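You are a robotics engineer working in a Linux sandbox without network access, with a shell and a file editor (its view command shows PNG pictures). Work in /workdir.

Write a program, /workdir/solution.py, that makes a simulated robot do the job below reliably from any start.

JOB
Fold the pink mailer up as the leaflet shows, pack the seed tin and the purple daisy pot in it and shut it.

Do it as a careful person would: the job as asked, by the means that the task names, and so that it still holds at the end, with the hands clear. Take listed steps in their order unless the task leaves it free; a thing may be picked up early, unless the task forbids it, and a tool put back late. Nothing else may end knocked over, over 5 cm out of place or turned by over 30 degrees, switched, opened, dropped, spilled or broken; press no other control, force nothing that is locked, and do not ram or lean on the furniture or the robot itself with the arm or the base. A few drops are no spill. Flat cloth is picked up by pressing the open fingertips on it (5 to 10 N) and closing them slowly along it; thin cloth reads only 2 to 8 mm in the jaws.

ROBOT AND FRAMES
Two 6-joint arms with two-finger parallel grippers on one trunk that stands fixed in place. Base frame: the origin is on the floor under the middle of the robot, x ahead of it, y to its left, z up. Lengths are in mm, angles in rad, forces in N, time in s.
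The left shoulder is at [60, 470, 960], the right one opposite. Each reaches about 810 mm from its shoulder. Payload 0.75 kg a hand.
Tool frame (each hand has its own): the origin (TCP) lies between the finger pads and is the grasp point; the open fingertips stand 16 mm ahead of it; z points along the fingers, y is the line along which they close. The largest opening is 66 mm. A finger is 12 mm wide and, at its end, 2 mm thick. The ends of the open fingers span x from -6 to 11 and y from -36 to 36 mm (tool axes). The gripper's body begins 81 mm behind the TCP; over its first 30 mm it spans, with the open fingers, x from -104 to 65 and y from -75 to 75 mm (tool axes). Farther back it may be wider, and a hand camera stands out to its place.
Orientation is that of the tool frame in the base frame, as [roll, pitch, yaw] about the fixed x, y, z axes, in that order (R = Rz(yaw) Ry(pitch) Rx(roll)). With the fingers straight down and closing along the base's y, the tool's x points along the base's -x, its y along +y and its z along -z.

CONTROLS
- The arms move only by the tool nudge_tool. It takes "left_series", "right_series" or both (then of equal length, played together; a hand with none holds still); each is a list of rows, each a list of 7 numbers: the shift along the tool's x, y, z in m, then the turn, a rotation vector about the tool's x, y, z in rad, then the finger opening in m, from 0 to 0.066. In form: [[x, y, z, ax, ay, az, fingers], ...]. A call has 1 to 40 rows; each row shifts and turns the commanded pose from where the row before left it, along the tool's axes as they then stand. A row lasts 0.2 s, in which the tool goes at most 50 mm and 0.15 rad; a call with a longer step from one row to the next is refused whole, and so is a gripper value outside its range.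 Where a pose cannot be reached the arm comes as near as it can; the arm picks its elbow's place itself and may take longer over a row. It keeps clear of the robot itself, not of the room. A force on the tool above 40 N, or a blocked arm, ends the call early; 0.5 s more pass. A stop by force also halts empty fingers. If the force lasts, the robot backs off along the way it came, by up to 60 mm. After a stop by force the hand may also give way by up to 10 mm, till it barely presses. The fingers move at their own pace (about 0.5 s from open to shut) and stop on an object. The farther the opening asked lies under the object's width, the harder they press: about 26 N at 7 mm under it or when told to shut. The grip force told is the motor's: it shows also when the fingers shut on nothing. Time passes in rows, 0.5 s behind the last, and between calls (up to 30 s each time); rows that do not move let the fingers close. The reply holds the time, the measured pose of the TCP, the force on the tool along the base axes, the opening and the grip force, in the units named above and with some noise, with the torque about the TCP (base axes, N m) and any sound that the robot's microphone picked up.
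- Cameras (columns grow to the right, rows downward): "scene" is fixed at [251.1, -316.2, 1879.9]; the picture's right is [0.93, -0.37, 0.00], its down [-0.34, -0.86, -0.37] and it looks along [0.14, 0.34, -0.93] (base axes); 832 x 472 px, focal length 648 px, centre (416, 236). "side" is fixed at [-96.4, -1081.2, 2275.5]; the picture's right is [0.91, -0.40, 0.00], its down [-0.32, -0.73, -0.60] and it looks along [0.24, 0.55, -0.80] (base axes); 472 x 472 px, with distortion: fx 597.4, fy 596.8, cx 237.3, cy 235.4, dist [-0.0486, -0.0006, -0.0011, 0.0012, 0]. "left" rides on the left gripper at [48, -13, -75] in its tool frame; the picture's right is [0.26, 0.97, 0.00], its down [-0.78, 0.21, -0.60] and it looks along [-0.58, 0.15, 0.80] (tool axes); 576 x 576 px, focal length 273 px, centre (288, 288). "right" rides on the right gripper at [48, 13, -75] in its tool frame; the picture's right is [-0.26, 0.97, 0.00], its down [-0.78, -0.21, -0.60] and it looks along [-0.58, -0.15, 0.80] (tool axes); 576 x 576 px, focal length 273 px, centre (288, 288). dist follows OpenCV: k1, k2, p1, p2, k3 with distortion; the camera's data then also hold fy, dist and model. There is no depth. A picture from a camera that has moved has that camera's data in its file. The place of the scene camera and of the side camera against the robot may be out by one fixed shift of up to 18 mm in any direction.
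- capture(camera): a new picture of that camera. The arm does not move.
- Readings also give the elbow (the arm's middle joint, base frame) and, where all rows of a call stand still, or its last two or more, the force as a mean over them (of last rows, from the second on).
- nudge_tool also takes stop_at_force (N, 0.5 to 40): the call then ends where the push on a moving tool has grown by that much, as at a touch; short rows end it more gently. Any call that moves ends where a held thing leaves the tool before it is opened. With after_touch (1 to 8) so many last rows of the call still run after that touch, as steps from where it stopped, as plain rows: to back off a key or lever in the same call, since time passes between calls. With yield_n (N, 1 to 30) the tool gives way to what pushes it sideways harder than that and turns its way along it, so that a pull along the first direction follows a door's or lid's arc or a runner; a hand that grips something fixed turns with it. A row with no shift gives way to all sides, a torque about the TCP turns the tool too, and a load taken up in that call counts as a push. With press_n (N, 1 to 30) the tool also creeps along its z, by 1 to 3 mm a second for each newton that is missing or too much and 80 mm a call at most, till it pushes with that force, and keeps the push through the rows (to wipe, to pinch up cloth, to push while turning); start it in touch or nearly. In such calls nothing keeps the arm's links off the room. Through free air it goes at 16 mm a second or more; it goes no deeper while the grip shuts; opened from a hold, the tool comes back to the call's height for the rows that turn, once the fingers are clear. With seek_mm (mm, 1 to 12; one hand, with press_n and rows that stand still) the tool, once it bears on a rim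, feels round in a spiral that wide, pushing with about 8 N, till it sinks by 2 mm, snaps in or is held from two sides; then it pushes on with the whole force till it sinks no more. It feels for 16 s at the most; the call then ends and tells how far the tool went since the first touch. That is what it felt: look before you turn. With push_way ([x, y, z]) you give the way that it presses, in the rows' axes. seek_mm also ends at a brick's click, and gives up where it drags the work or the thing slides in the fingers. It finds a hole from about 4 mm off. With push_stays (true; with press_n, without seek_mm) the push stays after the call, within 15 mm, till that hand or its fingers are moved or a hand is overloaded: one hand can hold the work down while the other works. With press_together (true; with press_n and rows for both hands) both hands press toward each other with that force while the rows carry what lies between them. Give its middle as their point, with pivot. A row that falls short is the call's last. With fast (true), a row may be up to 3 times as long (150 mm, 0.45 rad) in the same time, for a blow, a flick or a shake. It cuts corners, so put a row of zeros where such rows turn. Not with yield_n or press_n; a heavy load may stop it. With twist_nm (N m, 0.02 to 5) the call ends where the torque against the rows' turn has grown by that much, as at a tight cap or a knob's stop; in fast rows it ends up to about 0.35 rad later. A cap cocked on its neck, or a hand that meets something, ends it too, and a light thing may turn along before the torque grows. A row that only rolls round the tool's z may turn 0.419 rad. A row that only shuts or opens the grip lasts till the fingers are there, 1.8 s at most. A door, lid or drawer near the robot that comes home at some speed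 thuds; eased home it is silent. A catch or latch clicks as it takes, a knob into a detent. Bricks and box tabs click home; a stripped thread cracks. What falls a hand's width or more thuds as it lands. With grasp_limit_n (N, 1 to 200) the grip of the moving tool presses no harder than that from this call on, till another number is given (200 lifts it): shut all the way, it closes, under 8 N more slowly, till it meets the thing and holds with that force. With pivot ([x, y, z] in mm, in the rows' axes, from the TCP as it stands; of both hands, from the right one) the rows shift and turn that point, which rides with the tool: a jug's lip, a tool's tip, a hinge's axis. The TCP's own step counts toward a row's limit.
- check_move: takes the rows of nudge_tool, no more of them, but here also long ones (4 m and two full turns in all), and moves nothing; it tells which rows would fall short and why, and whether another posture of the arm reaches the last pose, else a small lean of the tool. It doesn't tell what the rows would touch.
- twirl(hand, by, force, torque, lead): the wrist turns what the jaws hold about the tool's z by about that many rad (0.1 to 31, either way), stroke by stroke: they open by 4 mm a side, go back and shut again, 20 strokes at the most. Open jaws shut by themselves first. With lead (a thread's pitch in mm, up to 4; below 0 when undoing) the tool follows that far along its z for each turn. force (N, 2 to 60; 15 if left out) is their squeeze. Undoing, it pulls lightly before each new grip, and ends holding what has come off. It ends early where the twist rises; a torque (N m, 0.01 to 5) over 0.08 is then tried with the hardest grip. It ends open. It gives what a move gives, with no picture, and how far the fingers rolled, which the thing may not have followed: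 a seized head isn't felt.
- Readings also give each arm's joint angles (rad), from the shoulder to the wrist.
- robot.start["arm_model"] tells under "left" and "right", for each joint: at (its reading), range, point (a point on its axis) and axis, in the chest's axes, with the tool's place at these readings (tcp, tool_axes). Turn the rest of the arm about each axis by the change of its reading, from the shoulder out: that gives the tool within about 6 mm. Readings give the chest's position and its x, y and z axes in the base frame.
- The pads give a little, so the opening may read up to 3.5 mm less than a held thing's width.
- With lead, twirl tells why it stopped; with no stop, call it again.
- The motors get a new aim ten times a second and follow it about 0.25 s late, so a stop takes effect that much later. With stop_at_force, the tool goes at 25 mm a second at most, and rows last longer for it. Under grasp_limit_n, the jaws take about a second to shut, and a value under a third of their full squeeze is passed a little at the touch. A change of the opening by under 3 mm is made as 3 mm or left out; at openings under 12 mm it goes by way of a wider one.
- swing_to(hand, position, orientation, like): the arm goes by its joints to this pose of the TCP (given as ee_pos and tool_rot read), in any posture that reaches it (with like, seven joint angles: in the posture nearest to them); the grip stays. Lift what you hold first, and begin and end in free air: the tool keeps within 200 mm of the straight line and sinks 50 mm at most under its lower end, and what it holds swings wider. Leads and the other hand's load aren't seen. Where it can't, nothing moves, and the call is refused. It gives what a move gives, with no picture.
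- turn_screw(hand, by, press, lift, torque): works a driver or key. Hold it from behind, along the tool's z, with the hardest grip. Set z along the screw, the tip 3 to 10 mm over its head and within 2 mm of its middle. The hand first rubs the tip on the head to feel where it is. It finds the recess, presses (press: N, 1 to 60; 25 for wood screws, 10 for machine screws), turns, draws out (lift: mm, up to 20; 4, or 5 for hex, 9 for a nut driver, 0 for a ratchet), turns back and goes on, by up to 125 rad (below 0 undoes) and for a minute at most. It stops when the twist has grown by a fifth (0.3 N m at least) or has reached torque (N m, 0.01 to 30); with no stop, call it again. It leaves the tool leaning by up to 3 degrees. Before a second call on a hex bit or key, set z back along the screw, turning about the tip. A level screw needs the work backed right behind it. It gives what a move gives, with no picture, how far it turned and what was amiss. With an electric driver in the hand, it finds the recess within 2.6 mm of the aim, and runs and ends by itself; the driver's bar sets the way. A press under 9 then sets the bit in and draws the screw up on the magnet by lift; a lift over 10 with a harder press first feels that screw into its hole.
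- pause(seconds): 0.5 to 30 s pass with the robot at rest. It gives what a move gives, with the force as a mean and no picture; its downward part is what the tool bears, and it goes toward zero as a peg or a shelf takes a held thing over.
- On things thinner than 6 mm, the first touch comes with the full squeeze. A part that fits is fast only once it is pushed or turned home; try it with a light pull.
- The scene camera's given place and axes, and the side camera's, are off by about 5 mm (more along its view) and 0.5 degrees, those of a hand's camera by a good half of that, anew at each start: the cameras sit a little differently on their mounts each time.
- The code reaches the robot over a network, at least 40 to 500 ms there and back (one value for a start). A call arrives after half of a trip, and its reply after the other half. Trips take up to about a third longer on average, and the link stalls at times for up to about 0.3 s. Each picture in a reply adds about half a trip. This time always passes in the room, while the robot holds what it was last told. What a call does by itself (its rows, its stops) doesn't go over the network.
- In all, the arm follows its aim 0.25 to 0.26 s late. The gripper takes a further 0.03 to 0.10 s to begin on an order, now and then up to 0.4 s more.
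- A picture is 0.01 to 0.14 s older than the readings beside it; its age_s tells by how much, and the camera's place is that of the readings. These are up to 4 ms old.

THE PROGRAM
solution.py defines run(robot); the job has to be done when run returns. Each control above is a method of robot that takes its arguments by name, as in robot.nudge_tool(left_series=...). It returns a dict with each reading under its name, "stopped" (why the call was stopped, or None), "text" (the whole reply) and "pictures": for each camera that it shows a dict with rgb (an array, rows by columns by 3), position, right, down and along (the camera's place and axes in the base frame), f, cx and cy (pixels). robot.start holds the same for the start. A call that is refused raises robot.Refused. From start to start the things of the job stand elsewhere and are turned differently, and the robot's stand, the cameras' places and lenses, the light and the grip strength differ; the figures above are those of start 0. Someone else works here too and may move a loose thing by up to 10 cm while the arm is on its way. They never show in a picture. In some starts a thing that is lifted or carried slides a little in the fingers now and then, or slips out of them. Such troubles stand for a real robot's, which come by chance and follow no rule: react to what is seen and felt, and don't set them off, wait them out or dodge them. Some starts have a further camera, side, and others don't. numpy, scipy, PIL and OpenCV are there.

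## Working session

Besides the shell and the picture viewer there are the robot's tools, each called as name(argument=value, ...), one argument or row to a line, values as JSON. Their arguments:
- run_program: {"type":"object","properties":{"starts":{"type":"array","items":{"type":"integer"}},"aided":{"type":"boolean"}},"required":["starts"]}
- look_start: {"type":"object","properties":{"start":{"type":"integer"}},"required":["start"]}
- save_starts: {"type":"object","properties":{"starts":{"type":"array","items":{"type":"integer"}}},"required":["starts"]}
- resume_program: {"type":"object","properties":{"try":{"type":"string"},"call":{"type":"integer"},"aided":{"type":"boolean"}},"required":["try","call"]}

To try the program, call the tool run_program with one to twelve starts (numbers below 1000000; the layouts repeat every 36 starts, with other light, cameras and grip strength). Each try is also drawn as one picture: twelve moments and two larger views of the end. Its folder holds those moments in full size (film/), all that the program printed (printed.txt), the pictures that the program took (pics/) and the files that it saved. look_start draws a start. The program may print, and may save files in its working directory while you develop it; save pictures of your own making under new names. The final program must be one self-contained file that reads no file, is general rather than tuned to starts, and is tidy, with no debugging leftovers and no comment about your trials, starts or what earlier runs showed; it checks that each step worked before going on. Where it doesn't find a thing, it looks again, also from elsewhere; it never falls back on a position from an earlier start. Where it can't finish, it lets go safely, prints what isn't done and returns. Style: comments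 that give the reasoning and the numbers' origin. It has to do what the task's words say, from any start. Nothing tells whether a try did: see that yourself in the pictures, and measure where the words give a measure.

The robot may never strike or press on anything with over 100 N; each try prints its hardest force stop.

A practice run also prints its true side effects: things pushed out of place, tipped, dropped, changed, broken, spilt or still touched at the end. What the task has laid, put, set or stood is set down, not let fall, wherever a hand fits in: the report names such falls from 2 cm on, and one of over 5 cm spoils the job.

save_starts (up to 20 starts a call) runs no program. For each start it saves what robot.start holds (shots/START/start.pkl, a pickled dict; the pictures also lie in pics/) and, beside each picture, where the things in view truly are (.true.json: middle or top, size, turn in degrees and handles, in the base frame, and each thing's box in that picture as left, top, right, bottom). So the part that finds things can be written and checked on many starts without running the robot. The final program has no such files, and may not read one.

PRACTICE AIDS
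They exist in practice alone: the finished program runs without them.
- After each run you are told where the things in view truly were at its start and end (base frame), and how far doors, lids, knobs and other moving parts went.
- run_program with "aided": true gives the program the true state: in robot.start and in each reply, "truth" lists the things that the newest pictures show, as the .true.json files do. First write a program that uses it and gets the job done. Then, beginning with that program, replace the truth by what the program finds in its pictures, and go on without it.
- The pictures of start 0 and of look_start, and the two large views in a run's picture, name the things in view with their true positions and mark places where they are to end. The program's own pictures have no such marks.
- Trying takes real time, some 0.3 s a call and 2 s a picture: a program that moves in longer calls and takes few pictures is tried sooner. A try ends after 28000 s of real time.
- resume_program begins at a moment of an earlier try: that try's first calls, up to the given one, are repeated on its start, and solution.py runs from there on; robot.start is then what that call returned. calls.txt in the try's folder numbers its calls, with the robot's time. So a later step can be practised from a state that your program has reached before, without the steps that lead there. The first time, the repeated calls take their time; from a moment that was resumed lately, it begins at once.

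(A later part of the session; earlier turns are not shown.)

```bash
cd /workdir; cat dev/e5.py; cat runs/031_start21/out.txt | cut -c1-150 | head -14; cat runs/026_start21/out.txt | cut -c1-170
```

```text
def run(robot):
    B=Bot(robot); rng=np.random.default_rng(1); D=[]
    q0={h:B.q(h) for h in SIDE}
    def rec():
        r=B.r; D.append({h:(B.qc[h].copy(),B.q(h),B.qd[h].copy(),r[h+'_contact_force'],r[h+'_torque'],r['time']) for h in SIDE})
    rec()
    try:
        for (x,y,z,az,el,ro) in [(330,200,900,-60,60,0),(480,170,880,-60,50,40),(300,300,880,-70,75,-60),(330,150,860,-90,45,-90)]:
            B.go(**{h:([x,s*y,z],tool(s*az,el,s*ro),0) for h,s in SIDE.items()}); rec()
            for i in range(8):
                mv={}
                for h,s in SIDE.items():
                    q=ik_near(h,A(x,s*y,z),tool(s*az,el,s*ro),B.qd[h]); dq=rng.choice([-1,1],7)*rng.uniform(.01,.05,7)*[1,1,0,1,2,2,2]; mv[h]=fk(h,q+dq)
                B.go(**mv); rec()
                if i==7:
                    for k in range(3): B.r=robot.pause(seconds=[.5,1,4][k]); rec()
    finally: pickle.dump(D,open('log.pkl','wb'))
-- shift
65 dragged |r [29.5  7.5  0.7] e[ 6.3 -3.7 -4.3] F[ -9 -10   8] box[37  9  1] -1 0 back=81 LBE=-7 LW=8 RT=1 RFE=1 RBE=-7
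[392.1  42.7 740. ]
CHECKPOINT shift 66
-- front
76 table |l [-123.5  -62.    -2.7] e[ 0.7 -0.  -2.7] F[-3  3 12] box[0 0 2] 0 0
77 edge |l [-116.8  -61.9   -2.3] e[1.4 0.1 0.4] F[-17  11  13] box[0 0 2] 0 0
78 58 |l [-98.1 -62.5  42.9] e[-13.3  -0.5  -6.3] F[-14  12   6] box[ 2 -1  3] 0 1 front=44 RO=1
79 90 |l [-54.5 -61.8  48.6] e[ 1.5  0.2 -1.4] F[-6 10  1] box[0 0 2] 0 0 front=18 RO=0
80 150 |l [-18.1 -58.2  16.2] e[ -6.4   3.8 -10.5] F[ 1 -2  3] w4.0 box[0 0 2] 0 0
81 156 |l [-16.6 -54.7   6.3] e[ -7.5   7.3 -15.9] F[-3  7  4] w4.0 box[0 0 2] 0 0
82 held |l [-16.1 -55.    5.6] e[ -6.9   7.  -16.6] F[-2  3  2] w4.0 box[0 0 2] 0 0
83 done |l [-80.2 -64.9 102.1] e[-0.2 -2.9  7.1] F[ 3 -6 -3] box[0 0 2] 0 0
CHECKPOINT front 84
-- park
8 parked |r [ 182.3 -264.8   71.2] e[ 0.1 -0.7  1.2] F[ 0  0 -4] box[0 0 1] 0 0
CHECKPOINT park 8
-- drag
11 on |l [-2.3  4.6  2. ] e[-2.3  4.6 -3. ] F[-1  1 20] box[0 0 1] 0 0
12 dragged |l [-5.1 -5.5  1.5] e[14.9 14.5 -3.5] F[ 0 11 15] box[ -3 -10   1] 0 0
13 free |l [-17.5 -23.   40.4] e[ 2.5 -3.   5.4] F[ 2 -2 -5] box[-10 -19   1] 1 0
CHECKPOINT drag 13
-- wing
22 table |l [179.5 135.5  -0.7] e[-2.5  1.  -0.7] F[-6  5 15] box[0 0 2] -0 0
23 edge |l [180.6 127.3  -0.8] e[-1.4 -1.2 -0.2] F[-10  20  14] box[0 0 2] -0 0
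24 off |l [181.4 137.6  44.5] e[-0.6  2.6 -0.5] F[ 9 -5 -3] box[ 1 -1  2] -0 0 LW=30
CHECKPOINT wing 25
-- back1
32 back44 |l [133.2 107.6  94.3] e[ 0.3  1.  -4.1] F[-6  3  2] w1.8 box[-1  0  1] 0 0 back=43 LW=24
36 carried |l [196.6  98.9  96.8] e[-0.3  0.8 -2.6] F[-2  0  1] w29.9 box[62 -8  1] 0 0 back=36 lid=1 LW=25
CHECKPOINT back1 36
-- back2
41 regrip |l [136.4 106.5 101.9] e[-0.6  0.1 -2.1] F[-9  4  2] w1.8 box[0 0 4] 0 2 back=42 lid=2 LW=24 RO=2 RT=2 RFE=1
42 back85 |l [ 66.4 110.9 128.9] e[ 1.4  1.7 -3.5] F[10 -4 -4] w2.0 box[-2  1  3] 1 1 back=80 lid=0 LW=11 RO=1 RT=1
43 back126 |l [ -8.3 113.9 111.1] e[ 5.3  3.9 -2. ] F[ 6 -2 -4] w2.0 box[-4  1  2] 1 0 LW=-2 RO=0
   >> 44 left hand out of reach, approached as far as the arm can: row 8 (row 8: the arm would meet the robot's body; short by 4.0 mm and 0.035 rad)
44 TROUBLE left hand out of reach, approached as far as the arm can: row 8 (row 8: the arm would meet the robot's body; short by 4.0 mm and 0.035 rad) |l [-58.6 113.3  56
```

```bash
cd /workdir; ls; ls dev; wc -l dev/a_kin.py dev/a_model.py dev/b_arm.py dev/c_steps.py dev/z_dev.py dev/e35.py dev/card0.py; cat dev/a_kin.py dev/a_model.py
```

```text
__pycache__
dev
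pics
runs
shots
solution.py
start0
tmp
a_kin.py
a_model.py
b_arm.py
bot1.py
bot2.py
c_steps.py
card0.py
chk.sh
e1.py
e10.py
e11.py
e12.py
e13.py
e14.py
e15.py
e16.py
e17.py
e18.py
e19.py
e2.py
e20.py
e21.py
e22.py
e23.py
e24.py
e25.py
e26.py
e27.py
e28.py
e29.py
e3.py
e30.py
e31.py
e32.py
e33.py
e34.py
e35.py
e4.py
e5.py
e6.py
e7.py
e8.py
e9.py
end.py
fake.py
kin0.py
last.sh
lib0.py
lib1.py
mk.sh
mont.py
qs.py
srch.py
viz.py
z_dev.py
  105 dev/a_kin.py
   65 dev/a_model.py
  317 dev/b_arm.py
  125 dev/c_steps.py
   81 dev/z_dev.py
  470 dev/e35.py
   84 dev/card0.py
 1247 total
import re

import cv2
import numpy as np
from scipy.spatial.distance import cdist
from scipy.spatial.transform import Rotation

SIDE = {'left': 1, 'right': -1}
OTHER = {'left': 'right', 'right': 'left'}
TABLE = 740.0


def vec(*v):
    return np.array(v, float)


def unit(v):
    return np.asarray(v, float) / np.linalg.norm(v)


def turn(v):
    """Rotation matrix of a rotation vector."""
    return cv2.Rodrigues(np.asarray(v, float))[0]


def turn_of(R):
    return Rotation.from_matrix(R).as_rotvec()


def yawed(a):
    return turn((0, 0, a))


def pointing(azimuth, dip, roll=0.0):
    """Tool axes for fingers that point along a compass direction, `dip` degrees
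    below level. At roll 0 the jaws close level and the hand camera is underneath."""
    return yawed(np.radians(azimuth)) @ turn((0, np.radians(90 + dip), 0)) @ yawed(np.radians(roll))


UPPER_ARM, FOREARM, HAND = vec(60, 0, 300), 300.0, 200.0
JOINT_RANGE = np.array([[-3.054, 3.054], [-1.815, 1.221], [0.035, 3.106],
                        [-3.054, 3.054], [-1.832, 2.199], [-3.054, 3.054]])
WRIST_TO_TOOL = np.array([[0, 0, 1], [0, 1, 0], [-1, 0, 0.]])


def shoulder(hand):
    return vec(60, 470 * SIDE[hand], 960)


def chain(hand, q):
    """TCP, tool axes, and a point on and the direction of each joint's axis."""
    s = SIDE[hand]
    R1 = yawed(-s * q[0])
    R2 = R1 @ turn((0, q[1], 0))
    R3 = R2 @ turn((0, q[2] - np.pi / 2, 0))
    R4 = R3 @ turn((-s * q[3], 0, 0))
    R5 = R4 @ turn((0, q[4], 0))
    R = R5 @ turn((-s * q[5], 0, 0)) @ WRIST_TO_TOOL
    base = shoulder(hand)
    elbow = base + R2 @ UPPER_ARM
    wrist = elbow + FOREARM * R3[:, 0]
    points = np.array([base, base, elbow, wrist, wrist, wrist])
    axes = np.array([-s * R1[:, 2], R2[:, 1], R3[:, 1], -s * R4[:, 0], R5[:, 1], -s * R[:, 2]])
    return wrist + HAND * R[:, 2], R, points, axes


def forward(hand, q):
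    return chain(hand, q)[:2]


def reach_to(hand, wrist):
    """The first three joints for this place of the wrist; None if it is too far."""
    d = wrist - shoulder(hand)
    far, upper = np.linalg.norm(d), np.linalg.norm(UPPER_ARM)
    if far > upper + FOREARM - 0.01:
        return None
    bend = np.arctan2(UPPER_ARM[0], UPPER_ARM[2])
    return vec(-SIDE[hand] * np.arctan2(d[1], d[0]),
               np.pi / 2 - np.arctan2(d[2], np.hypot(d[0], d[1])) - bend
               - np.arccos((upper ** 2 + far ** 2 - FOREARM ** 2) / (2 * upper * far)),
               np.pi + bend - np.arccos((upper ** 2 + FOREARM ** 2 - far ** 2) / (2 * upper * FOREARM)))


def postures(hand, p, R):
    """Both wrist postures that put the TCP at this pose; none if it is too far."""
    s, q = SIDE[hand], reach_to(hand, p - HAND * R[:, 2])
    if q is None:
        return []
    M = (yawed(-s * q[0]) @ turn((0, q[1] + q[2] - np.pi / 2, 0))).T @ R @ WRIST_TO_TOOL.T
    a, b, c = np.arctan2(M[1, 0], -M[2, 0]), np.arccos(np.clip(M[0, 0], -1, 1)), np.arctan2(M[0, 1], M[0, 2])
    return [vec(*q, wrap(-s * (a + k)), b * sign, wrap(-s * (c + k))) for k, sign in ((0, 1), (np.pi, -1))]


def wrap(a):
    return (a + np.pi) % (2 * np.pi) - np.pi


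def nearest_posture(hand, p, R, near):
    """The posture for this pose that the arm comes to from `near` without a jump."""
    options = [near + wrap(q - near) for q in postures(hand, p, R)]
    return min(options, key=lambda q: abs(q - near).sum()) if options else None


def in_range(q, margin=0.0):
    return bool((q > JOINT_RANGE[:, 0] + margin).all() and (q < JOINT_RANGE[:, 1] - margin).all())


# ---------------------------------------------------------------- the mailer

CARD = 2.8


def mirrored(half):
    return half + [(u, -v) for u, v in half[::-1]]


def die_line():
    """Each panel of the flat blank: its parent, a point on its crease, the axis it folds
    up about and its outline. The mailer's frame has its origin on the table under the
    middle of the floor, u toward the lid, v to the left and z up."""
    panels = {
        'floor': (None, None, None, mirrored([(-54, 83.4), (54, 83.4)])),
        'front': ('floor', (-54, 0), (0, 1), mirrored([(-108.2, 0.1), (-111, 7), (-118.2, 10), (-118.2, 79.85), (-54, 79.85)])),
        'back': ('floor', (54, 0), (0, -1), mirrored([(54, 79.85), (119, 79.85)])),
        'lid': ('back', (119, 0), (0, -1), mirrored([(119, 72), (223.7, 72)])),
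        'tuck': ('lid', (223.7, 0), (0, -1), mirrored([(223.7, 67.8), (261.4, 67.8), (271.4, 65.1), (279.2, 58.5), (283.1, 48.5)]))}
    ear = [(56.5, 79.85), (56.5, 124.5), (61, 130.2), (101.3, 130.2), (115.3, 105), (116.7, 79.85)]
    wing = [(121.5, 72), (123.4, 82.6), (126.8, 91.2), (134.7, 102.7), (146.8, 114.6), (165.9, 128.5), (197.8, 128.4), (217.8, 72)]
    for side, s in SIDE.items():
        for name, parent, outline in (
                ('outer', 'floor', [(-55.6, 83.4), (-55.6, 148.2), (55.6, 148.2), (55.6, 83.4)]),
                ('top', side + ' outer', [(-51.6, 148.2), (-51.5, 155.1), (51.5, 155.1), (51.6, 148.2)]),
                ('inner', side + ' top', [(-51.5, 155.1), (-48.5, 218.9), (48.5, 218.9), (51.5, 155.1)]),
                ('front ear', 'front', [(-u, v) for u, v in ear]), ('back ear', 'back', ear), ('wing', 'lid', wing)):
            panels[f'{side} {name}'] = (parent, (0, s * outline[0][1]), (s, 0), [(u, s * v) for u, v in outline])
    return panels


PANELS = die_line()


def panel_poses(angles):
    """For each panel the turn and shift that take a flat point (u, v, height over the
    card's middle) to its place when the creases are folded by `angles` (degrees)."""
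    poses = {'floor': (np.eye(3), vec(0, 0, CARD / 2))}
    for name, (parent, point, axis, _) in PANELS.items():
        if parent:
            R, t = poses[parent]
            Q, c = turn(np.radians(angles.get(name, 0)) * vec(*axis, 0)), vec(*point, 0)
            poses[name] = (R @ Q, R @ (c - Q @ c) + t)
    return poses


def on_panel(name, angles, u, v, height=0.0):
    R, t = panel_poses(angles)[name]
    return R @ vec(u, v, height) + t


def panel_grid(outline, step):
    """Points spread over a panel and along its rim."""
    corners = np.array(outline, np.float32)
    (u0, v0), (u1, v1) = corners.min(0), corners.max(0)
    points = [p for p in np.mgrid[u0:u1:step, v0:v1:step].reshape(2, -1).T
              if cv2.pointPolygonTest(corners, (float(p[0]), float(p[1])), True) > step / 3]
    for a, b in zip(corners, np.roll(corners, -1, 0)):
        points += list(np.linspace(a, b, int(np.linalg.norm(b - a) / step) + 1, endpoint=False))
    return np.c_[np.array(points), np.zeros(len(points))]


COARSE = {name: panel_grid(panel[3], 22) for name, panel in PANELS.items()}
```

```bash
cd /workdir; cat dev/b_arm.py
```

```text
# ---------------------------------------------------------------- moving the arms

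# Points of the hand in tool axes. The fingertips end 16 mm ahead of the TCP and
# their middle is 2.5 mm off its x.
TIP = vec(2.5, 0, 15.5)
OPEN = 66.0
# Joint stiffness in N m/rad, from how far the command must lead to give a push.
STIFFNESS = vec(68, 330, 290, 30, 70, 20)
# The hand as balls (x, y, z, radius) in tool axes: fingers, rail, body and both cameras.
HAND_BALLS = np.array([(2, y, z, r) for s in (-1, 1) for y, z, r in ((34 * s, 10, 7), (40 * s, -12, 15), (44 * s, -45, 26), (56 * s, -82, 26))]
                      + [(2, 0, 10, 7), (2, 0, -15, 18), (0, 0, -50, 30), (0, 0, -110, 48), (0, 0, -180, 48),
                         (42, 0, -82, 26), (-62, 0, -108, 32), (-103, 0, -108, 32)], float)
PLATFORM = (175.0, 840.0)       # the robot's own platform lies behind this x and below this z


def arm_balls(hand, q):
    """Hand and forearm as balls in the base frame."""
    p, R, points, _ = chain(hand, q)
    return np.vstack([np.c_[HAND_BALLS[:, :3] @ R.T + p, HAND_BALLS[:, 3]],
                      np.c_[np.linspace(points[3], points[2], 6), np.full(6, 45)]])


class Trouble(Exception):
    """A step did not go as it should."""


def pad_tip(y, width=OPEN):
    """The inner edge of the fingertip on the tool's +y (1) or -y (-1) side."""
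    return TIP + vec(0, y * width / 2, 0)


class Goal:
    """Where a point of the hand is to be. What is left out stays as it was."""

    def __init__(self, point=None, axes=None, tip=None, width=None, push=None):
        self.point, self.axes, self.tip, self.width, self.push = point, axes, tip, width, push


def joint_lag(hand, q):
    """Middle and half width (rad) of the band by which each joint trails its command:
    gravity droops the shoulder and elbow, and friction grows with their load."""
    p, R, points, axes = chain(hand, q)
    weights = (((points[1] + points[2]) / 2, 7.8, 1), ((points[2] + points[3]) / 2, 6.9, 2),
               (points[3] + 90 * R[:, 2], 9.8, 5))
    load = np.zeros(6)
    for place, newtons, last in weights:
        arms = place - points[:last + 1]
        load[:last + 1] += newtons / 1000 * (arms[:, 0] * axes[:last + 1, 1] - arms[:, 1] * axes[:last + 1, 0])
    middle = -load * vec(0, 2.7, 2.0, 9, 9, 0)
    half = vec(2.4, 2.0, 2.0, 3.5, 4.0, 3.0) + abs(load) * vec(0, 1.7, 1.7, 0, 0, 0)
    return middle / 1000, half / 1000


class Arm:
    """One arm: what it reads, what it was told, and where it is meant to be."""

    def __init__(self, hand, reading):
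        self.hand = hand
        self.offset = np.zeros(6)       # true joint angles less their readings
        self.trim = np.zeros((2, 6))    # lag beyond the model, going down and going up
        self.tip = TIP
        self.read(reading)
        self.width = float(np.clip(self.opening, 0, OPEN))
        self.start_from(self.measured)

    def read(self, reading):
        h = self.hand
        p = np.array(reading[h + '_ee_pos'], float)
        R = Rotation.from_euler('xyz', reading[h + '_tool_rot']).as_matrix()
        q = np.delete(np.array(reading[h + '_joint angles'], float), 2)
        for _ in range(2):              # the pose reading is steadier than the joint readings
            at, axes_now, points, axes = chain(h, q)
            J = np.hstack([np.cross(axes, at - points) / 200, axes])
            q = q + np.linalg.solve(J @ J.T + 1e-3 * np.eye(6), J @ np.r_[(p - at) / 200, turn_of(R @ axes_now.T)])
        self.measured, self.q = (p, R), q
        self.opening = reading[h + '_width']
        self.force = np.array(reading[h + '_contact_force'], float)

    def start_from(self, commanded):
        self.commanded = commanded
        self.q_told = nearest_posture(self.hand, *commanded, self.q)
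        self.aim = self.q + self.offset
        self.way = np.zeros(6)
        self.push = np.zeros(3)

    def pose(self):
        return forward(self.hand, self.q + self.offset)

    def command_for(self, q, width, push):
        """The pose to command so that the true joints come to q, pushing with this force."""
        self.way = np.clip(self.way + (q - self.aim) / 0.0007, -1, 1)
        middle, half = joint_lag(self.hand, q)
        p, R, points, axes = chain(self.hand, q)
        torque = np.cross(axes, p + R @ self.tip - points) @ push / 1000
        up = (self.way + 1) / 2
        self.q_told = (q - self.offset + middle + half * self.way + torque / STIFFNESS
                       + up * self.trim[1] + (1 - up) * self.trim[0])
        if not in_range(self.q_told):
            raise Trouble(f'the {self.hand} arm cannot take that pose {q}')
        self.aim, self.width, self.push = q, width, push
        return (*forward(self.hand, self.q_told), width)

    def learn(self, q_before):
        """After a move through free air, a joint that moved shows its real lag."""
        middle, half = joint_lag(self.hand, self.q)
        for j in range(6):
            if abs(self.way[j]) == 1 and (self.q[j] - q_before[j]) * self.way[j] > 0.001:
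                side = int(self.way[j] > 0)
                extra = self.q_told[j] - self.q[j] - middle[j] - half[j] * self.way[j]
                self.trim[side, j] += 0.6 * (np.clip(extra, -0.012, 0.012) - self.trim[side, j])


class Arms:
    """Moves both hands in the mailer's frame: origin under the middle of its floor,
    u toward the lid, v to the left, z up from the table."""

    def __init__(self, robot):
        self.robot = robot
        self.arm = {h: Arm(h, robot.start) for h in SIDE}
        self.axes, self.origin = np.eye(3), vec(0, 0, TABLE)
        self.text = ''
        self.obstacles = lambda: np.zeros((0, 4))

    def take(self, reply):
        for arm in self.arm.values():
            arm.read(reply)
        self.text = reply['text']
        return reply

    def to_base(self, p, R):
        return self.origin + self.axes @ p, self.axes @ R

    def from_base(self, p, R):
        return self.axes.T @ (p - self.origin), self.axes.T @ R

    def pose(self, hand):
        return self.from_base(*self.arm[hand].pose())

    def aim(self, hand):
        return self.from_base(*forward(hand, self.arm[hand].aim))

    def tip(self, hand):
        p, R = self.pose(hand)
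        return p + R @ self.arm[hand].tip

    def miss(self, hand):
        """How far the working point of the hand is from where it is meant to be."""
        p, R = self.aim(hand)
        return self.tip(hand) - p - R @ self.arm[hand].tip

    def swing(self, hand, p, R):
        """An absolute move in the base frame, after which the commanded pose is known exactly."""
        self.take(self.robot.swing_to(hand=hand, position=[float(x) for x in p],
                                      orientation=[float(x) for x in Rotation.from_matrix(R).as_euler('xyz')],
                                      like=np.insert(self.arm[hand].q, 2, 0).tolist()))
        self.arm[hand].start_from((p, R))

    def stations(self, hand, goals):
        """TCP, axes, opening and push at the start and at each goal."""
        arm = self.arm[hand]
        out = [(*self.aim(hand), arm.width, self.axes.T @ arm.push)]
        for g in goals:
            p, R, width, push = out[-1]
            point = p + R @ (arm.tip if g.tip is None else g.tip) if g.point is None else vec(*g.point)
            arm.tip = arm.tip if g.tip is None else g.tip
            R = R if g.axes is None else g.axes
            out.append((point - R @ arm.tip, R, width if g.width is None else g.width,
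                        push if g.push is None else vec(*g.push)))
        return out

    def move(self, goals, step=25.0, free=False, rest=0, **options):
        """Straight lines through the goals of one or both hands, `step` mm a row."""
        goals = {h: g if isinstance(g, list) else [g] for h, g in goals.items()}
        count = max(map(len, goals.values()))
        ways = {h: self.stations(h, g + [Goal()] * (count - len(g))) for h, g in goals.items()}
        tracks = {h: [] for h in ways}
        for i in range(count):
            n = 1
            for way in ways.values():
                (p0, R0, _, f0), (p1, R1, _, f1) = way[i:i + 2]
                n = max(n, np.linalg.norm(p1 - p0) / step, np.linalg.norm(turn_of(R0.T @ R1)) / 0.1,
                        np.linalg.norm(f1 - f0) / 5)
            n = int(np.ceil(n - 1e-6))
            for h, way in ways.items():
                (p0, R0, w0, f0), (p1, R1, w1, f1) = way[i:i + 2]
                for t in np.arange(1, n + 1) / n:
                    near = tracks[h][-1][0] if tracks[h] else self.arm[h].aim
                    q = nearest_posture(h, *self.to_base(p0 + t * (p1 - p0), R0 @ turn(t * turn_of(R0.T @ R1))), near)
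                    if q is None or not in_range(q - self.arm[h].offset, 0.015):
                        raise Trouble(f'the {h} arm cannot reach {p1} {q}')
                    tracks[h].append((q, w0 + t * (w1 - w0), self.axes @ (f0 + t * (f1 - f0))))
        return self.play(tracks, free, rest, **options)

    def posture_for(self, hand, goals):
        """Of the wrist's two postures for the first goal, the one from which all the goals
        are reached clear of the end stops; if both are, the nearer one."""
        arm, tip = self.arm[hand], self.arm[hand].tip
        poses = [self.to_base(p, R) for p, R, _, _ in self.stations(hand, goals)[1:]]
        arm.tip = tip
        options = []
        for first in postures(hand, *poses[0]):
            q, room = first, 0.25
            for pose in poses:
                q = nearest_posture(hand, *pose, q)
                if q is None:
                    raise Trouble(f'the {hand} arm cannot reach {pose[0]}')
                room = min(room, (q - arm.offset - JOINT_RANGE[:, 0]).min(), (JOINT_RANGE[:, 1] - q + arm.offset).min())
            if room > 0.03:
                options.append((abs(first - arm.aim).sum() - 40 * room, first))
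        if not options:
            raise Trouble(f'the {hand} arm cannot reach {poses[0][0]}')
        return min(options, key=lambda o: o[0])[1]

    def route(self, hand, end):
        """A clear way to these joint angles. The wrist goes in straight lines while its own
        joints turn evenly, which passes their straight posture without a whirl. Where the
        direct way is blocked, the wrist first draws back and comes in from a like place."""
        arm, s = self.arm[hand], SIDE[hand]
        other, things = arm_balls(OTHER[hand], self.arm[OTHER[hand]].aim), self.obstacles()

        def gaps(q):
            balls = arm_balls(hand, q)
            X, radius = balls[:, :3], balls[:, 3]
            return vec((X[:, 2] - TABLE - radius).min(),
                       (np.maximum(X[:, 0] - PLATFORM[0], X[:, 2] - PLATFORM[1]) - radius).min(),
                       *[(cdist(X, o[:, :3]) - o[:, 3] - radius[:, None]).min() for o in (other, things)])

        wanted = np.minimum(vec(20, 10, 25, 20), np.minimum(gaps(arm.aim), gaps(end)) - 2)

        def leg(a, b):
            count = int(max(np.linalg.norm(b[:3] - a[:3]) / 25, abs(b[3:] - a[3:]).max() / 0.13)) + 1
            track = []
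            for k in range(1, count + 1):
                at = a + (b - a) * k / count
                q = reach_to(hand, at[:3])
                if q is None or not in_range(np.r_[q, at[3:]] - arm.offset, 0.02) or (gaps(np.r_[q, at[3:]]) < wanted).any():
                    return None
                track.append(np.r_[q, at[3:]])
            return track

        first, last = (np.r_[chain(hand, q)[2][3], q[3:]] for q in (arm.aim, end))
        detours = [vec(x, s * y, z, 0, 0, 0) for x, y, z in (
            (0, 0, 0), (0, 0, 60), (0, 70, 30), (-60, 0, 60), (0, 0, 130), (-40, 90, 100), (-110, 30, 120),
            (0, 170, 60), (-40, 30, 220), (-90, 200, 180))]
        outs = [(first + d, leg(first, first + d)) for d in detours]
        ins = [(last + d, leg(last + d, last)) for d in detours]
        pairs = [(a, b) for a in outs for b in ins if a[1] and b[1]]
        for (a, out), (b, back) in sorted(pairs, key=lambda p: len(p[0][1]) + len(p[1][1]) + np.linalg.norm((p[0][0] - p[1][0])[:3]) / 25):
            across = leg(a, b)
            if across:
                return out + across + back
        raise Trouble(f'no clear way for the {hand} arm')

    def travel(self, hand, goal, then=()):
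        """Through free air to a goal, arriving in a posture that suits the goals after it."""
        track = self.route(hand, self.posture_for(hand, [goal, *then]))
        width = self.stations(hand, [goal])[1][2]
        return self.play({hand: [(q, width, np.zeros(3)) for q in track]}, True)

    def play(self, tracks, free=False, rest=0, **options):
        """Sends the tracks as rows. A call also ends where a panel slips from between the
        jaws, which is harmless here: both arms then go on from where they stand."""
        before = {h: self.arm[h].q for h in tracks}
        todo = [{h: self.arm[h].command_for(*s) for h, s in zip(tracks, stations)} for stations in zip(*tracks.values())]
        todo += todo[-1:] * rest
        slips = 0
        while todo:
            series, done = self.rows_for(todo)
            reply = self.take(self.robot.nudge_tool(**series, **options))
            if not reply['stopped'] and 'approached as far' not in reply['text']:
                todo = todo[done[-1] + 1:]
            elif 'left the tool' in (reply['stopped'] or '') and slips < 6:
                slips += 1
                row = re.search(r'row (\d+)', reply['stopped'])
                held = {h: (*arm.commanded, arm.width) for h, arm in self.arm.items()}
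                todo = [{**held, **stage} for stage in todo[done[int(row[1]) - 1 if row else -1]:]]
                for arm in self.arm.values():
                    arm.commanded = arm.measured
            else:
                for arm in self.arm.values():
                    arm.start_from(arm.measured)
                raise Trouble('a move ended early: ' + (reply['stopped'] or reply['text']))
        for h in tracks if free is True else free or ():
            self.arm[h].learn(before[h])
        return reply

    def rows_for(self, stages):
        """The rows of one call, and the stage that each belongs to. A call has at most 40
        rows, and none may shift the tool by over 50 mm or turn it by over 0.15 rad."""
        series, done = {h + '_series': [] for h in stages[0]}, []
        for i, stage in enumerate(stages):
            steps = {}
            for h, (p, R, width) in stage.items():
                p0, R0 = self.arm[h].commanded
                steps[h] = (R0.T @ (p - p0) / 1000, turn_of(R0.T @ R), float(width) / 1000)
            n = int(max(max(np.linalg.norm(d) / 0.048, np.linalg.norm(a) / 0.145) for d, a, _ in steps.values())) + 1
            if len(done) + n > 40:
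                break
            done += [i] * n
            for h, (d, a, width) in steps.items():
                series[h + '_series'] += [[*(d @ turn(a * k / n) / n).tolist(), *(a / n).tolist(), width] for k in range(n)]
                self.arm[h].commanded = stage[h][:2]
        return series, done

    def settle(self, *hands, within=0.8):
        """Takes out what is left of the lag; only for hands in free air."""
        for _ in range(3):
            off = [h for h in hands if np.linalg.norm(self.miss(h)) > within]
            if not off:
                break
            for h in off:
                arm = self.arm[h]
                error = arm.aim - arm.q - arm.offset
                arm.way = np.where(abs(error) > 0.0008, np.sign(error), arm.way)
            self.move({h: Goal() for h in off}, free=True)
```

```bash
cd /workdir; cat dev/c_steps.py dev/z_dev.py; cat dev/mk.sh dev/chk.sh
```

```text
HEEL = vec(6.5, 0, 16)
def arc(deg,r,off=0):
    a=np.radians(deg); return r*np.cos(a)+off*np.sin(a), r*np.sin(a)-off*np.cos(a)
def mp(h,az,dip,roll=0): return pointing(az*SIDE[h],dip,roll*SIDE[h])
def mv(h,u,v,z): return vec(u,v*SIDE[h],z)
def hold(A,h,point,R,force=16,width=OPEN,tip=HEEL,z=2.5,up=25):
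    P=vec(*point,z); A.travel(h,Goal(P+(0,0,up),R,tip,width),[Goal(P)]); A.move({h:Goal(P+(0,0,7))},free=True)
    A.move({h:[Goal(P+(0,0,2.5)),Goal(push=(0,0,-force))]},step=3)
def let_go(A,h,up=30):
    p,R=A.aim(h); A.move({h:[Goal(push=(0,0,0)),Goal(p+R@A.arm[h].tip+(0,0,up))]},free=True)
def wing_goal(th,la,om,beta=15,w=None,at=(178,110),push=None):
    ang={'back':th,'lid':la,'left wing':om}; Q,t=panel_poses(ang)['left wing']
    return Goal(Q@vec(*at,0)+t,Q@pointing(-90-beta,0,-90),vec(2.5,0,0),w,push)
def P1(th): return wing_goal(th,np.interp(th,[30,90],[0,-3]),np.interp(th,[0,90,130],[38,10,-2]))
def P2(th,F=0,w=None): return wing_goal(th,np.interp(th,[44,90,160],[0,-7,-10]),np.interp(th,[44,90,130],[25,10,-3]),32,w,(185,110),(0,0,-F))
L,Rr='left','right'
def to_box(A,x,y,z=740): return A.from_base(vec(x,y,z),np.eye(3))[0]
def friction_lift(S,A,h,edge,out,R,goals):
    """edge: point on the table at the card's edge; out: unit vector away from the card"""
    A.travel(h,Goal(edge+9*out+(0,0,45),R,pad_tip(SIDE[h]),OPEN),[Goal(edge)]+goals); A.move({h:Goal(edge+9*out+(0,0,6))},free=True); A.settle(h)
    A.move({h:[Goal(edge+6*out),Goal(push=(0,0,-10))]},step=3); S.show('table',[h]); z=vec(0,0,A.tip(h)[2])
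    A.move({h:[Goal(edge+6*out+z,push=(0,0,-6)),Goal(edge+z,push=-11*out+(0,0,-6))]},step=3); S.show('edge',[h])
def park(S,A):
    R=A.axes.T@pointing(40,85,90); c=to_box(A,*S.things['seed tin']['centre'][:2]); d=to_box(A,530,-190)
    A.travel(Rr,Goal(c+(0,0,60),R,TIP,OPEN)); A.move({Rr:Goal(c+(0,0,5))},free=True); A.move({Rr:Goal(width=40)},rest=3)
    A.move({Rr:[Goal(c+(0,0,40)),Goal(d+(0,0,40)),Goal(d+(0,0,4))]}); A.move({Rr:Goal(width=OPEN)},rest=2); A.move({Rr:Goal(d+(0,0,70))}); S.show('parked',[Rr])
def drag(S,A):
    R=mp(L,-90,88,-90); hold(A,L,(0,0),R,14,tip=TIP); S.show('on',[L]); A.move({L:Goal((-20,-20,5))},step=6); S.show('dragged',[L]); let_go(A,L); S.show('free',[L]); S.sync()
def wing(S,A):
    hold(A,Rr,(170,-40),pointing(70,48,0)); S.sync()
    def W(a,r=56.5,F=8):
        v,z=arc(a,r); fv,fz=arc(a,-F); return Goal((182,72+v,z),push=(0,fv,fz))
    G=[W(a) for a in (3,6,12,18,26,34,42,50,58,66,74)]+[W(74,F=0),Goal((182,135,45))]
    friction_lift(S,A,L,vec(182,128.5,0),vec(0,1,0),pointing(-90,80,-90),G); A.move({L:G}); S.show('off',[L]); let_go(A,Rr)
def back1(S,A):
    hold(A,Rr,(-15,-30),pointing(70,48,0)); S.sync(); g=wing_goal(0,0,38,w=40)
    A.travel(L,Goal(g.point-55*g.axes[:,2],g.axes,g.tip,40),[P1(a) for a in range(0,91,10)]+[P2(a) for a in range(90,166,15)]); A.move({L:g},free=True); A.move({L:Goal(width=0)},rest=3)
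    A.move({L:[P1(a) for a in list(range(5,91,5))+[80,70,60,50,44]]}); S.show('back44',[L]); let_go(A,Rr,45)
    p,R=A.aim(L); d=to_box(A,400,45); A.move({L:Goal(p+R@A.arm[L].tip+(d[0],d[1],1))},step=8); A.move({L:Goal(width=30)},rest=2); S.capture(camera='scene'); S.show('carried',[L]); S.sync()
def side_hold(S,A,h,u=-10,F=26): hold(A,h,(u,142*SIDE[h]),mp(h,-90,38,0),F); S.sync()
def back2(S,A):
    side_hold(S,A,Rr); A.move({L:P2(44)},free=True); A.move({L:Goal(width=0)},rest=3); S.show('regrip',[L])
    for a0 in (44,84,124):
        A.move({L:[P2(a,np.interp(a,[44,70],[0,4])) for a in np.linspace(a0,a0+40,9)[1:]]}); S.show(f'back{a0+40}',[L])
    A.move({L:[P2(th,np.interp(th,[80,148],[0,4])) for th in range(160,89,-5)]+[wing_goal(84,0,10,32,None,(185,110),(0,0,0))]})
    A.move({L:Goal(width=40)},rest=2); p,R=A.aim(L); A.move({L:Goal(p-50*R[:,2])}); S.capture(camera='scene'); S.show('off',[L]); S.sync()
def front(S,A):
    v=-50
    def W(a,r=64.2,F=8,off=0,w=None):
        u,z=arc(a,r,off); fu,fz=arc(a,-F); return Goal((-54-u,v,z),push=(-fu,0,fz),width=w)
    G=[W(a) for a in (3,6,12,18,26,34,42,50,58)]
    friction_lift(S,A,L,vec(-118.2,v,0),vec(-1,0,0),pointing(0,80,-90),G); A.move({L:G}); S.show('58',[L])
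    A.move({L:[W(66,60,4,2),W(74,55,0,2),W(82,50,0,2),W(90,48,0,2)]}); S.show('90',[L])
    for a0 in(90,126): A.move({L:[W(a,48,0,2,35) for a in range(a0+9,a0+37,9)]}); S.show(f'{a0+36}',[L])
    A.move({L:[W(a,48,0,2) for a in range(150,69,-10)]+[Goal((-85,v,90))]}); S.capture(camera='scene'); S.show('done',[L]); S.sync()
def ears(S,A,h):
    for wall,su,az in(('back',1,(-125,-60)),('front',-1,(-55,-115))):
        nm=f'{h} {wall} ear'; base=dict(S.ang)
        def E(a,off=5.5,s=38): return Goal(on_panel(nm,{**base,nm:a},su*76,(80+s)*SIDE[h],-off),mp(h,np.interp(a,[0,160],az),40,0),TIP,0)
        G=[E(a) for a in range(0,166,15)]; g=E(0,14,75)
        A.travel(h,g,G); A.move({h:[E(0,14),*G[:7]]}); S.show(wall+'90',[h]); A.move({h:G[7:]}); S.show(wall+'165',[h])
        A.move({h:G[-2:3:-1]+[E(45,10,70)]}); S.show('off',[h])
    S.sync()
def chain_point(h,o,t,r,off=0,panel='inner'):
    return on_panel(f'{h} {panel}',{h+' outer':o,h+' top':t/2,h+' inner':t/2},SIDE_U,((155.1 if panel=='inner' else 83.4)+r)*SIDE[h],-off)
SIDE_U=-14
def curl(S,A,h):
    def W(o,t,r=63.8,F=8,off=0,w=None):
        p=chain_point(h,o,t,r,off)-(0,0,1.4*(off==0)); return Goal(p,push=F*unit(chain_point(h,o,t,0)-chain_point(h,o,t,60)),width=w)
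    G=[W(0,a) for a in (3,6,12,18,26,34,42,50,58)]
    friction_lift(S,A,h,mv(h,SIDE_U,218.9,0),mv(h,0,1,0),mp(h,-90,80,-90),G); A.move({h:G}); S.show('58',[h])
    A.move({h:[W(5,64,60,4,2),W(12,68,55,0,2),W(20,72,50,0,2),W(35,80,50,0,2),W(45,90,50,0,2)]}); S.show('45/90',[h])
    A.move({h:[W(42,105,50,0,2),W(35,120,50,0,2),W(32,128,50,0,2)]}); S.show('32/128',[h])
    A.move({h:[W(42,105,50,0,2),W(35,80,50,0,2),W(20,55,50,0,2),W(15,40,60,0,10)]}); S.show('off',[h]); S.sync()
def steps(S,A,*todo):
    for name,f,*a in todo:
        print('--',name)
        try: f(S,A,*a); S.keep(name)
        except Trouble as e: S.show('TROUBLE '+([l for l in str(e).split('\n') if 'reach' in l or 'stopped' in l]+[str(e)])[0][:200]); return
def swap(S,A,h,u=-10): let_go(A,OTHER[h],45); side_hold(S,A,h,u)

def axes_of(z,y):
    """tool axes: fingers along z, closing along y, hand camera (x) as low as can be"""
    z=unit(z); y=unit(y-z*(y@z)); return np.column_stack([np.cross(y,z),y,z])
def floor_hold(S,A,h,v=-35,F=24,u=-8,w=OPEN):
    R=pointing(180,98,0); P=vec(u,v,2.5)
    A.travel(h,Goal(P+(-12,0,85),R,TIP,w),[Goal(P)]); A.move({h:Goal(P+(0,0,8))},free=True)
    A.move({h:[Goal(P+(0,0,2.5)),Goal(push=(0,0,-F))]},step=3); S.sync()
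def back2(S,A):
    side_hold(S,A,Rr); A.move({L:P2(44)},free=True); A.move({L:Goal(width=0)},rest=3)
    A.move({L:[P2(a,np.interp(a,[44,70,128],[0,4,6])) for a in np.linspace(44,130,18)[1:]]}); S.show('130',[L]); expect(S,back=128)
    let_go(A,Rr); S.show('unheld',[L]); S.sync()
    def B(th,off=4,F=0,r=50): return Goal(on_panel('back',{'back':th},54+r,-55,-off),pointing(125,45,-60),TIP,0,(0,0,-F))
    th=S.ang['back']; A.travel(Rr,B(th,35),[B(th),B(170)]); A.move({Rr:B(th,4,3)},step=6); S.show('touch',[Rr])
    A.move({L:[P2(a,F) for a,F in((136,5),(143,3),(150,2))],Rr:[B(a,4,F) for a,F in((138,6),(146,8),(154,10))]},step=6); S.show('both')
    A.move({L:Goal(width=30,push=(0,0,0))},rest=2); p,R=A.aim(L); A.move({L:Goal(p-50*R[:,2])}); S.show('Loff',[Rr]); expect(S,back=152)
    hold(A,L,(-10,145),mp(L,-90,38,0),22)
    for a in(162,170): A.move({Rr:B(a,4,12)},step=6); S.show(f'{a}',[Rr])
    A.move({Rr:[B(a,4,(a-100)/10) for a in range(160,99,-10)]}); S.show('100',[Rr])
    A.move({Rr:[B(90),Goal(B(90).point+(20,-20,15))]}); S.show('off',[Rr]); expect(S,back=88); let_go(A,L); S.sync()
def front1(S,A):
    v=-20; floor_hold(S,A,Rr,-35,18,u=5)
    def W(a,r=64.2,F=8,off=0,w=None):
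        u,z=arc(a,r,off); fu,fz=arc(a,-F); return Goal((-54-u,v,z),push=(-fu,0,fz),width=w)
def pinch_over(S,A,h,panel,at,s,tilt,last=170):
    """at: place along the crease (flat coordinates of a point on it)"""
    S.watch=[panel,PANELS[panel][0]]; base={**S.ang,panel:0}; Q,t=panel_poses(base)[panel]; c=Q@vec(*at,0)+t; n=Q[:,2]; axis=Q@vec(*PANELS[panel][2],0); d=np.cross(n,axis)
    up=axis*np.sign(axis[2]); z=-d*np.cos(np.radians(tilt))-up*np.sin(np.radians(tilt)); R=axes_of(z,n); y=1
    if R[2,0]>0: R=axes_of(z,-n); y=-1
    def P(a,r,off=2.4): a=np.radians(a); return c+r*(np.cos(a)*d+np.sin(a)*n)+off*(np.sin(a)*d-np.cos(a)*n)
    def G(a,r,off=2.4):
        p=P(a,r,off); w=float(np.clip((p-c)@n+1.4+np.interp(a,[110,135],[6,0]),0,OPEN)) if a>=90 else s+10
        return Goal(p,R,pad_tip(y,w),w)
    a0=S.ang[panel]; sweep=[G(a,s+2) for a in np.linspace(a0,90,4)]
    g=G(a0,s+2,14); A.travel(h,Goal(g.point-35*z,R,g.tip,g.width),sweep); A.move({h:g},free=True)
    A.move({h:sweep}); S.show('90',[h])
    A.move({h:[G(a,s+2) for a in(105,120)]}); S.show('120',[h]); A.move({h:[G(a,s+2) for a in(132,144,154)]}); S.show('154',[h])
    A.move({h:Goal(width=0,tip=TIP)},rest=2); S.show('shut',[h])
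    A.move({h:[G(a,s+2) for a in(150,135,120,100,90)]+[G(90,s+2,25)]}); S.show('off',[h])
    A.move({h:Goal(A.tip(h)-35*z)}); expect(S,**{panel:93})
def ears(S,A,h):
    for wall,su in(('back',1),('front',-1)):
        pinch_over(S,A,h,f'{h} {wall} ear',(su*(54+27),79.85*SIDE[h]),20,30); S.sync()


import pickle, builtins, os, sys
np.set_printoptions(precision=1, suppress=True, linewidth=200)
_out = open('out.txt', 'w')
def print(*a, **k): builtins.print(*a, file=_out, flush=True)
NAMES = {'front wall': 'front', 'back wall': 'back', 'lid': 'lid', 'tuck flap': 'tuck'}
for _s in SIDE:
    NAMES.update({_s + ' outer wall': _s + ' outer', _s + ' wall top': _s + ' top', _s + ' inner wall': _s + ' inner',
                  _s + ' front ear': _s + ' front ear', _s + ' back ear': _s + ' back ear', _s + ' lid wing': _s + ' wing'})
def short(k): return ''.join(w[0] for w in k.split()).upper() if ' ' in k else k
class Spy:
    """wraps the robot: counts calls, keeps the truth and a trace"""
    def __init__(s, robot):
        s.watch = []; s.robot = robot; s.start = robot.start; s.Refused = robot.Refused; s.n = 0; s.ang = dict.fromkeys(NAMES.values(),0.0); s.things = {}; s.trace = []; s.arms = None; s.note(robot.start); s.last = robot.start
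    def sync(s):
        P={'front wall':(-54,0),'back wall':(54,0),'left outer wall':(0,83.4),'right outer wall':(0,-83.4)}; a=[];b=[]
        for t in s.fresh:
            k=t['name'].replace('pink mailer ','')
            if k=='pink mailer': a.append((0,0)); b.append(t['centre'][:2]); yaw=t['yaw']+90
            if k in P: a.append(P[k]); b.append(t['pivot'][:2])
        if not a: return
        a=np.array(a,float); b=np.array(b); da=a-a.mean(0); db=b-b.mean(0)
        ang=np.arctan2((da[:,0]*db[:,1]-da[:,1]*db[:,0]).sum(),(da*db).sum()) if len(a)>2 else np.radians(yaw)
        A=s.arms; A.axes=yawed(ang); A.origin=vec(*(b.mean(0)-A.axes[:2,:2]@a.mean(0)),740)
    def note(s, r):
        if 'truth' in r: s.fresh = r['truth']
        for t in r.get('truth') or []:
            k = t['name'].replace('pink mailer ', ''); s.things[k] = t
            if k in NAMES: s.ang[NAMES[k]] = t['now']
        seen = {NAMES[t['name'][12:]]: t for t in r.get('truth') or [] if t['name'][12:] in NAMES}; s.stale = [k for k in s.ang if k not in seen]
        def elev(a, b, axis):
            d = vec(*b) - vec(*a); axis = unit(axis); out = np.cross(vec(0, 0, 1), axis); return np.degrees(np.arctan2(d[2], d @ out)) % 360
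        for wall, kids in (('back', ('lid', 'left back ear', 'right back ear')), ('front', ('left front ear', 'right front ear')), ('left outer', ('left top',)), ('right outer', ('right top',))):
            for k in kids:
                if wall in s.stale and k in seen and s.arms:
                    m = s.things['pink mailer']; Rb = yawed(np.radians(m['yaw'] + 90)); X = Rb.T @ (vec(*seen[k]['pivot']) - vec(*m['centre']))
                    out = np.cross(vec(0, 0, 1), vec(*PANELS[wall][2], 0)); a = np.degrees(np.arctan2(X[2], (X - vec(*PANELS[wall][1], 0)) @ out))
                    if 'ear' in k:
                        ax = Rb.T @ vec(*seen[k]['axis']); ax = ax * np.sign(ax[2] if abs(ax[2]) > .1 else (ax @ out) * (X - vec(*PANELS[wall][1], 0)) @ out); a = np.degrees(np.arctan2(ax[2], ax @ out))
                    s.ang[wall] = a; s.stale.remove(wall)
    def __getattr__(s, name):
        def f(**k):
            r = getattr(s.robot, name)(**k); s.n += 1; s.note(r)
            if 'left_ee_pos' in r: s.last = r
            for l in r.get('text', '').split('\n'):
                if any(w in l for w in ('short', 'sound', 'heard', 'click', 'left the tool')): print('   >>', s.n, l[:200])
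            return r
        return f
    def box(s):
        m = s.things.get('pink mailer')
        return m and (vec(*m['centre']), m['yaw'] + 90, m['tilt'])
    def show(s, tag='', hands=SIDE):
        A = s.arms; o = f'{s.n} {tag}'
        for h in hands:
            a = A.arm[h]; o += f" |{h[0]} {A.tip(h)} e{A.miss(h)} F{np.round(A.axes.T @ a.force).astype(int)}" + (f' w{a.opening}' if .5 < a.opening < 65 else '')
        b = s.box(); ang = {k: round(v) for k, v in s.ang.items()}
        if b: o += f' box{np.round(A.axes.T @ (b[0] - A.origin)).astype(int)} {b[1] - np.degrees(np.arctan2(A.axes[1,0], A.axes[0,0])):.0f} {b[2]}'
        old = s.trace[-1]['ang'] if s.trace else {}
        print(o, *[f'{short(k)}={v}' for k, v in ang.items() if v != round(old.get(k, 0))], *[short(k)+'?' for k in s.watch if k in s.stale])
        s.trace.append(dict(n=s.n, tag=tag, ang=dict(s.ang), box=b, frame=(A.axes, A.origin), hands={h: (*A.pose(h), A.arm[h].opening) for h in SIDE}, q={h: A.arm[h].aim for h in SIDE}))
        pickle.dump(s.trace, open('trace.pkl', 'wb'))
    def keep(s, name):
        A = s.arms; print('CHECKPOINT', name, s.n)
        pickle.dump(dict(n=s.n, arm={h: a.__dict__ for h, a in A.arm.items()}, axes=A.axes, origin=A.origin, ang=s.ang), open(name + '.pkl', 'wb'))
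def begin(robot, resume=None):
    S = Spy(robot); A = S.arms = Arms(S)
    def obstacles():
        X=np.vstack([COARSE[n]@Q.T+t for n,(Q,t) in panel_poses(S.ang).items()]); X=X[X[:,2]>8]@A.axes.T+A.origin
        return np.vstack([np.c_[X,np.full(len(X),6.)],[[*S.things[k]['centre'],30] for k in('seed tin','purple daisy pot') if k in S.things]+[[550,450,740,110]]])
    A.obstacles=obstacles
    if resume:
        d = pickle.load(open('/workdir/runs/' + resume + '.pkl', 'rb')); S.n = d['n']; A.axes, A.origin = d['axes'], d['origin']; S.ang.update({k: d['ang'][k] for k in S.stale})
        for h in SIDE: A.arm[h].__dict__.update(d['arm'][h])
    else:
        A.arm['left'].offset = np.radians([-.49, .08, -.13, 1.01, .26, -4.69]); A.arm['right'].offset = np.radians([.88, 1.06, -1.21, -3.41, 1.22, -.21])
        for h, s in SIDE.items(): A.swing(h, vec(320, 220 * s, 950), pointing(-60 * s, 85))
        c0, a = pickle.load(open('/workdir/tmp/poses.pkl', 'rb'))[21]; A.axes, A.origin = yawed(a), vec(*c0, 740)
    return S, A
def expect(S,**k):
    if type(S.robot).__name__=='Fake': S.ang.update({a.replace('_',' '):b for a,b in k.items()})
cd /workdir; cat dev/a_kin.py dev/a_model.py dev/b_arm.py dev/c_steps.py dev/z_dev.py "$@" > solution.py; python3 -m py_compile solution.py
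cd /workdir; sh dev/mk.sh $1 && python3 dev/fake.py ${2:-21} && grep TROUBLE tmp/out.txt | cut -c1-200; python3 dev/viz.py tmp/trace.pkl | python3 -c "
import sys,re
for l in sys.stdin:
    p=l.strip().split('; '); c=[x for x in p[2:] if re.search(r'-r\.|table|platform|\.(rail|body|cam|d405)-',x)]
    if c: print(p[0],p[1],c)"
```

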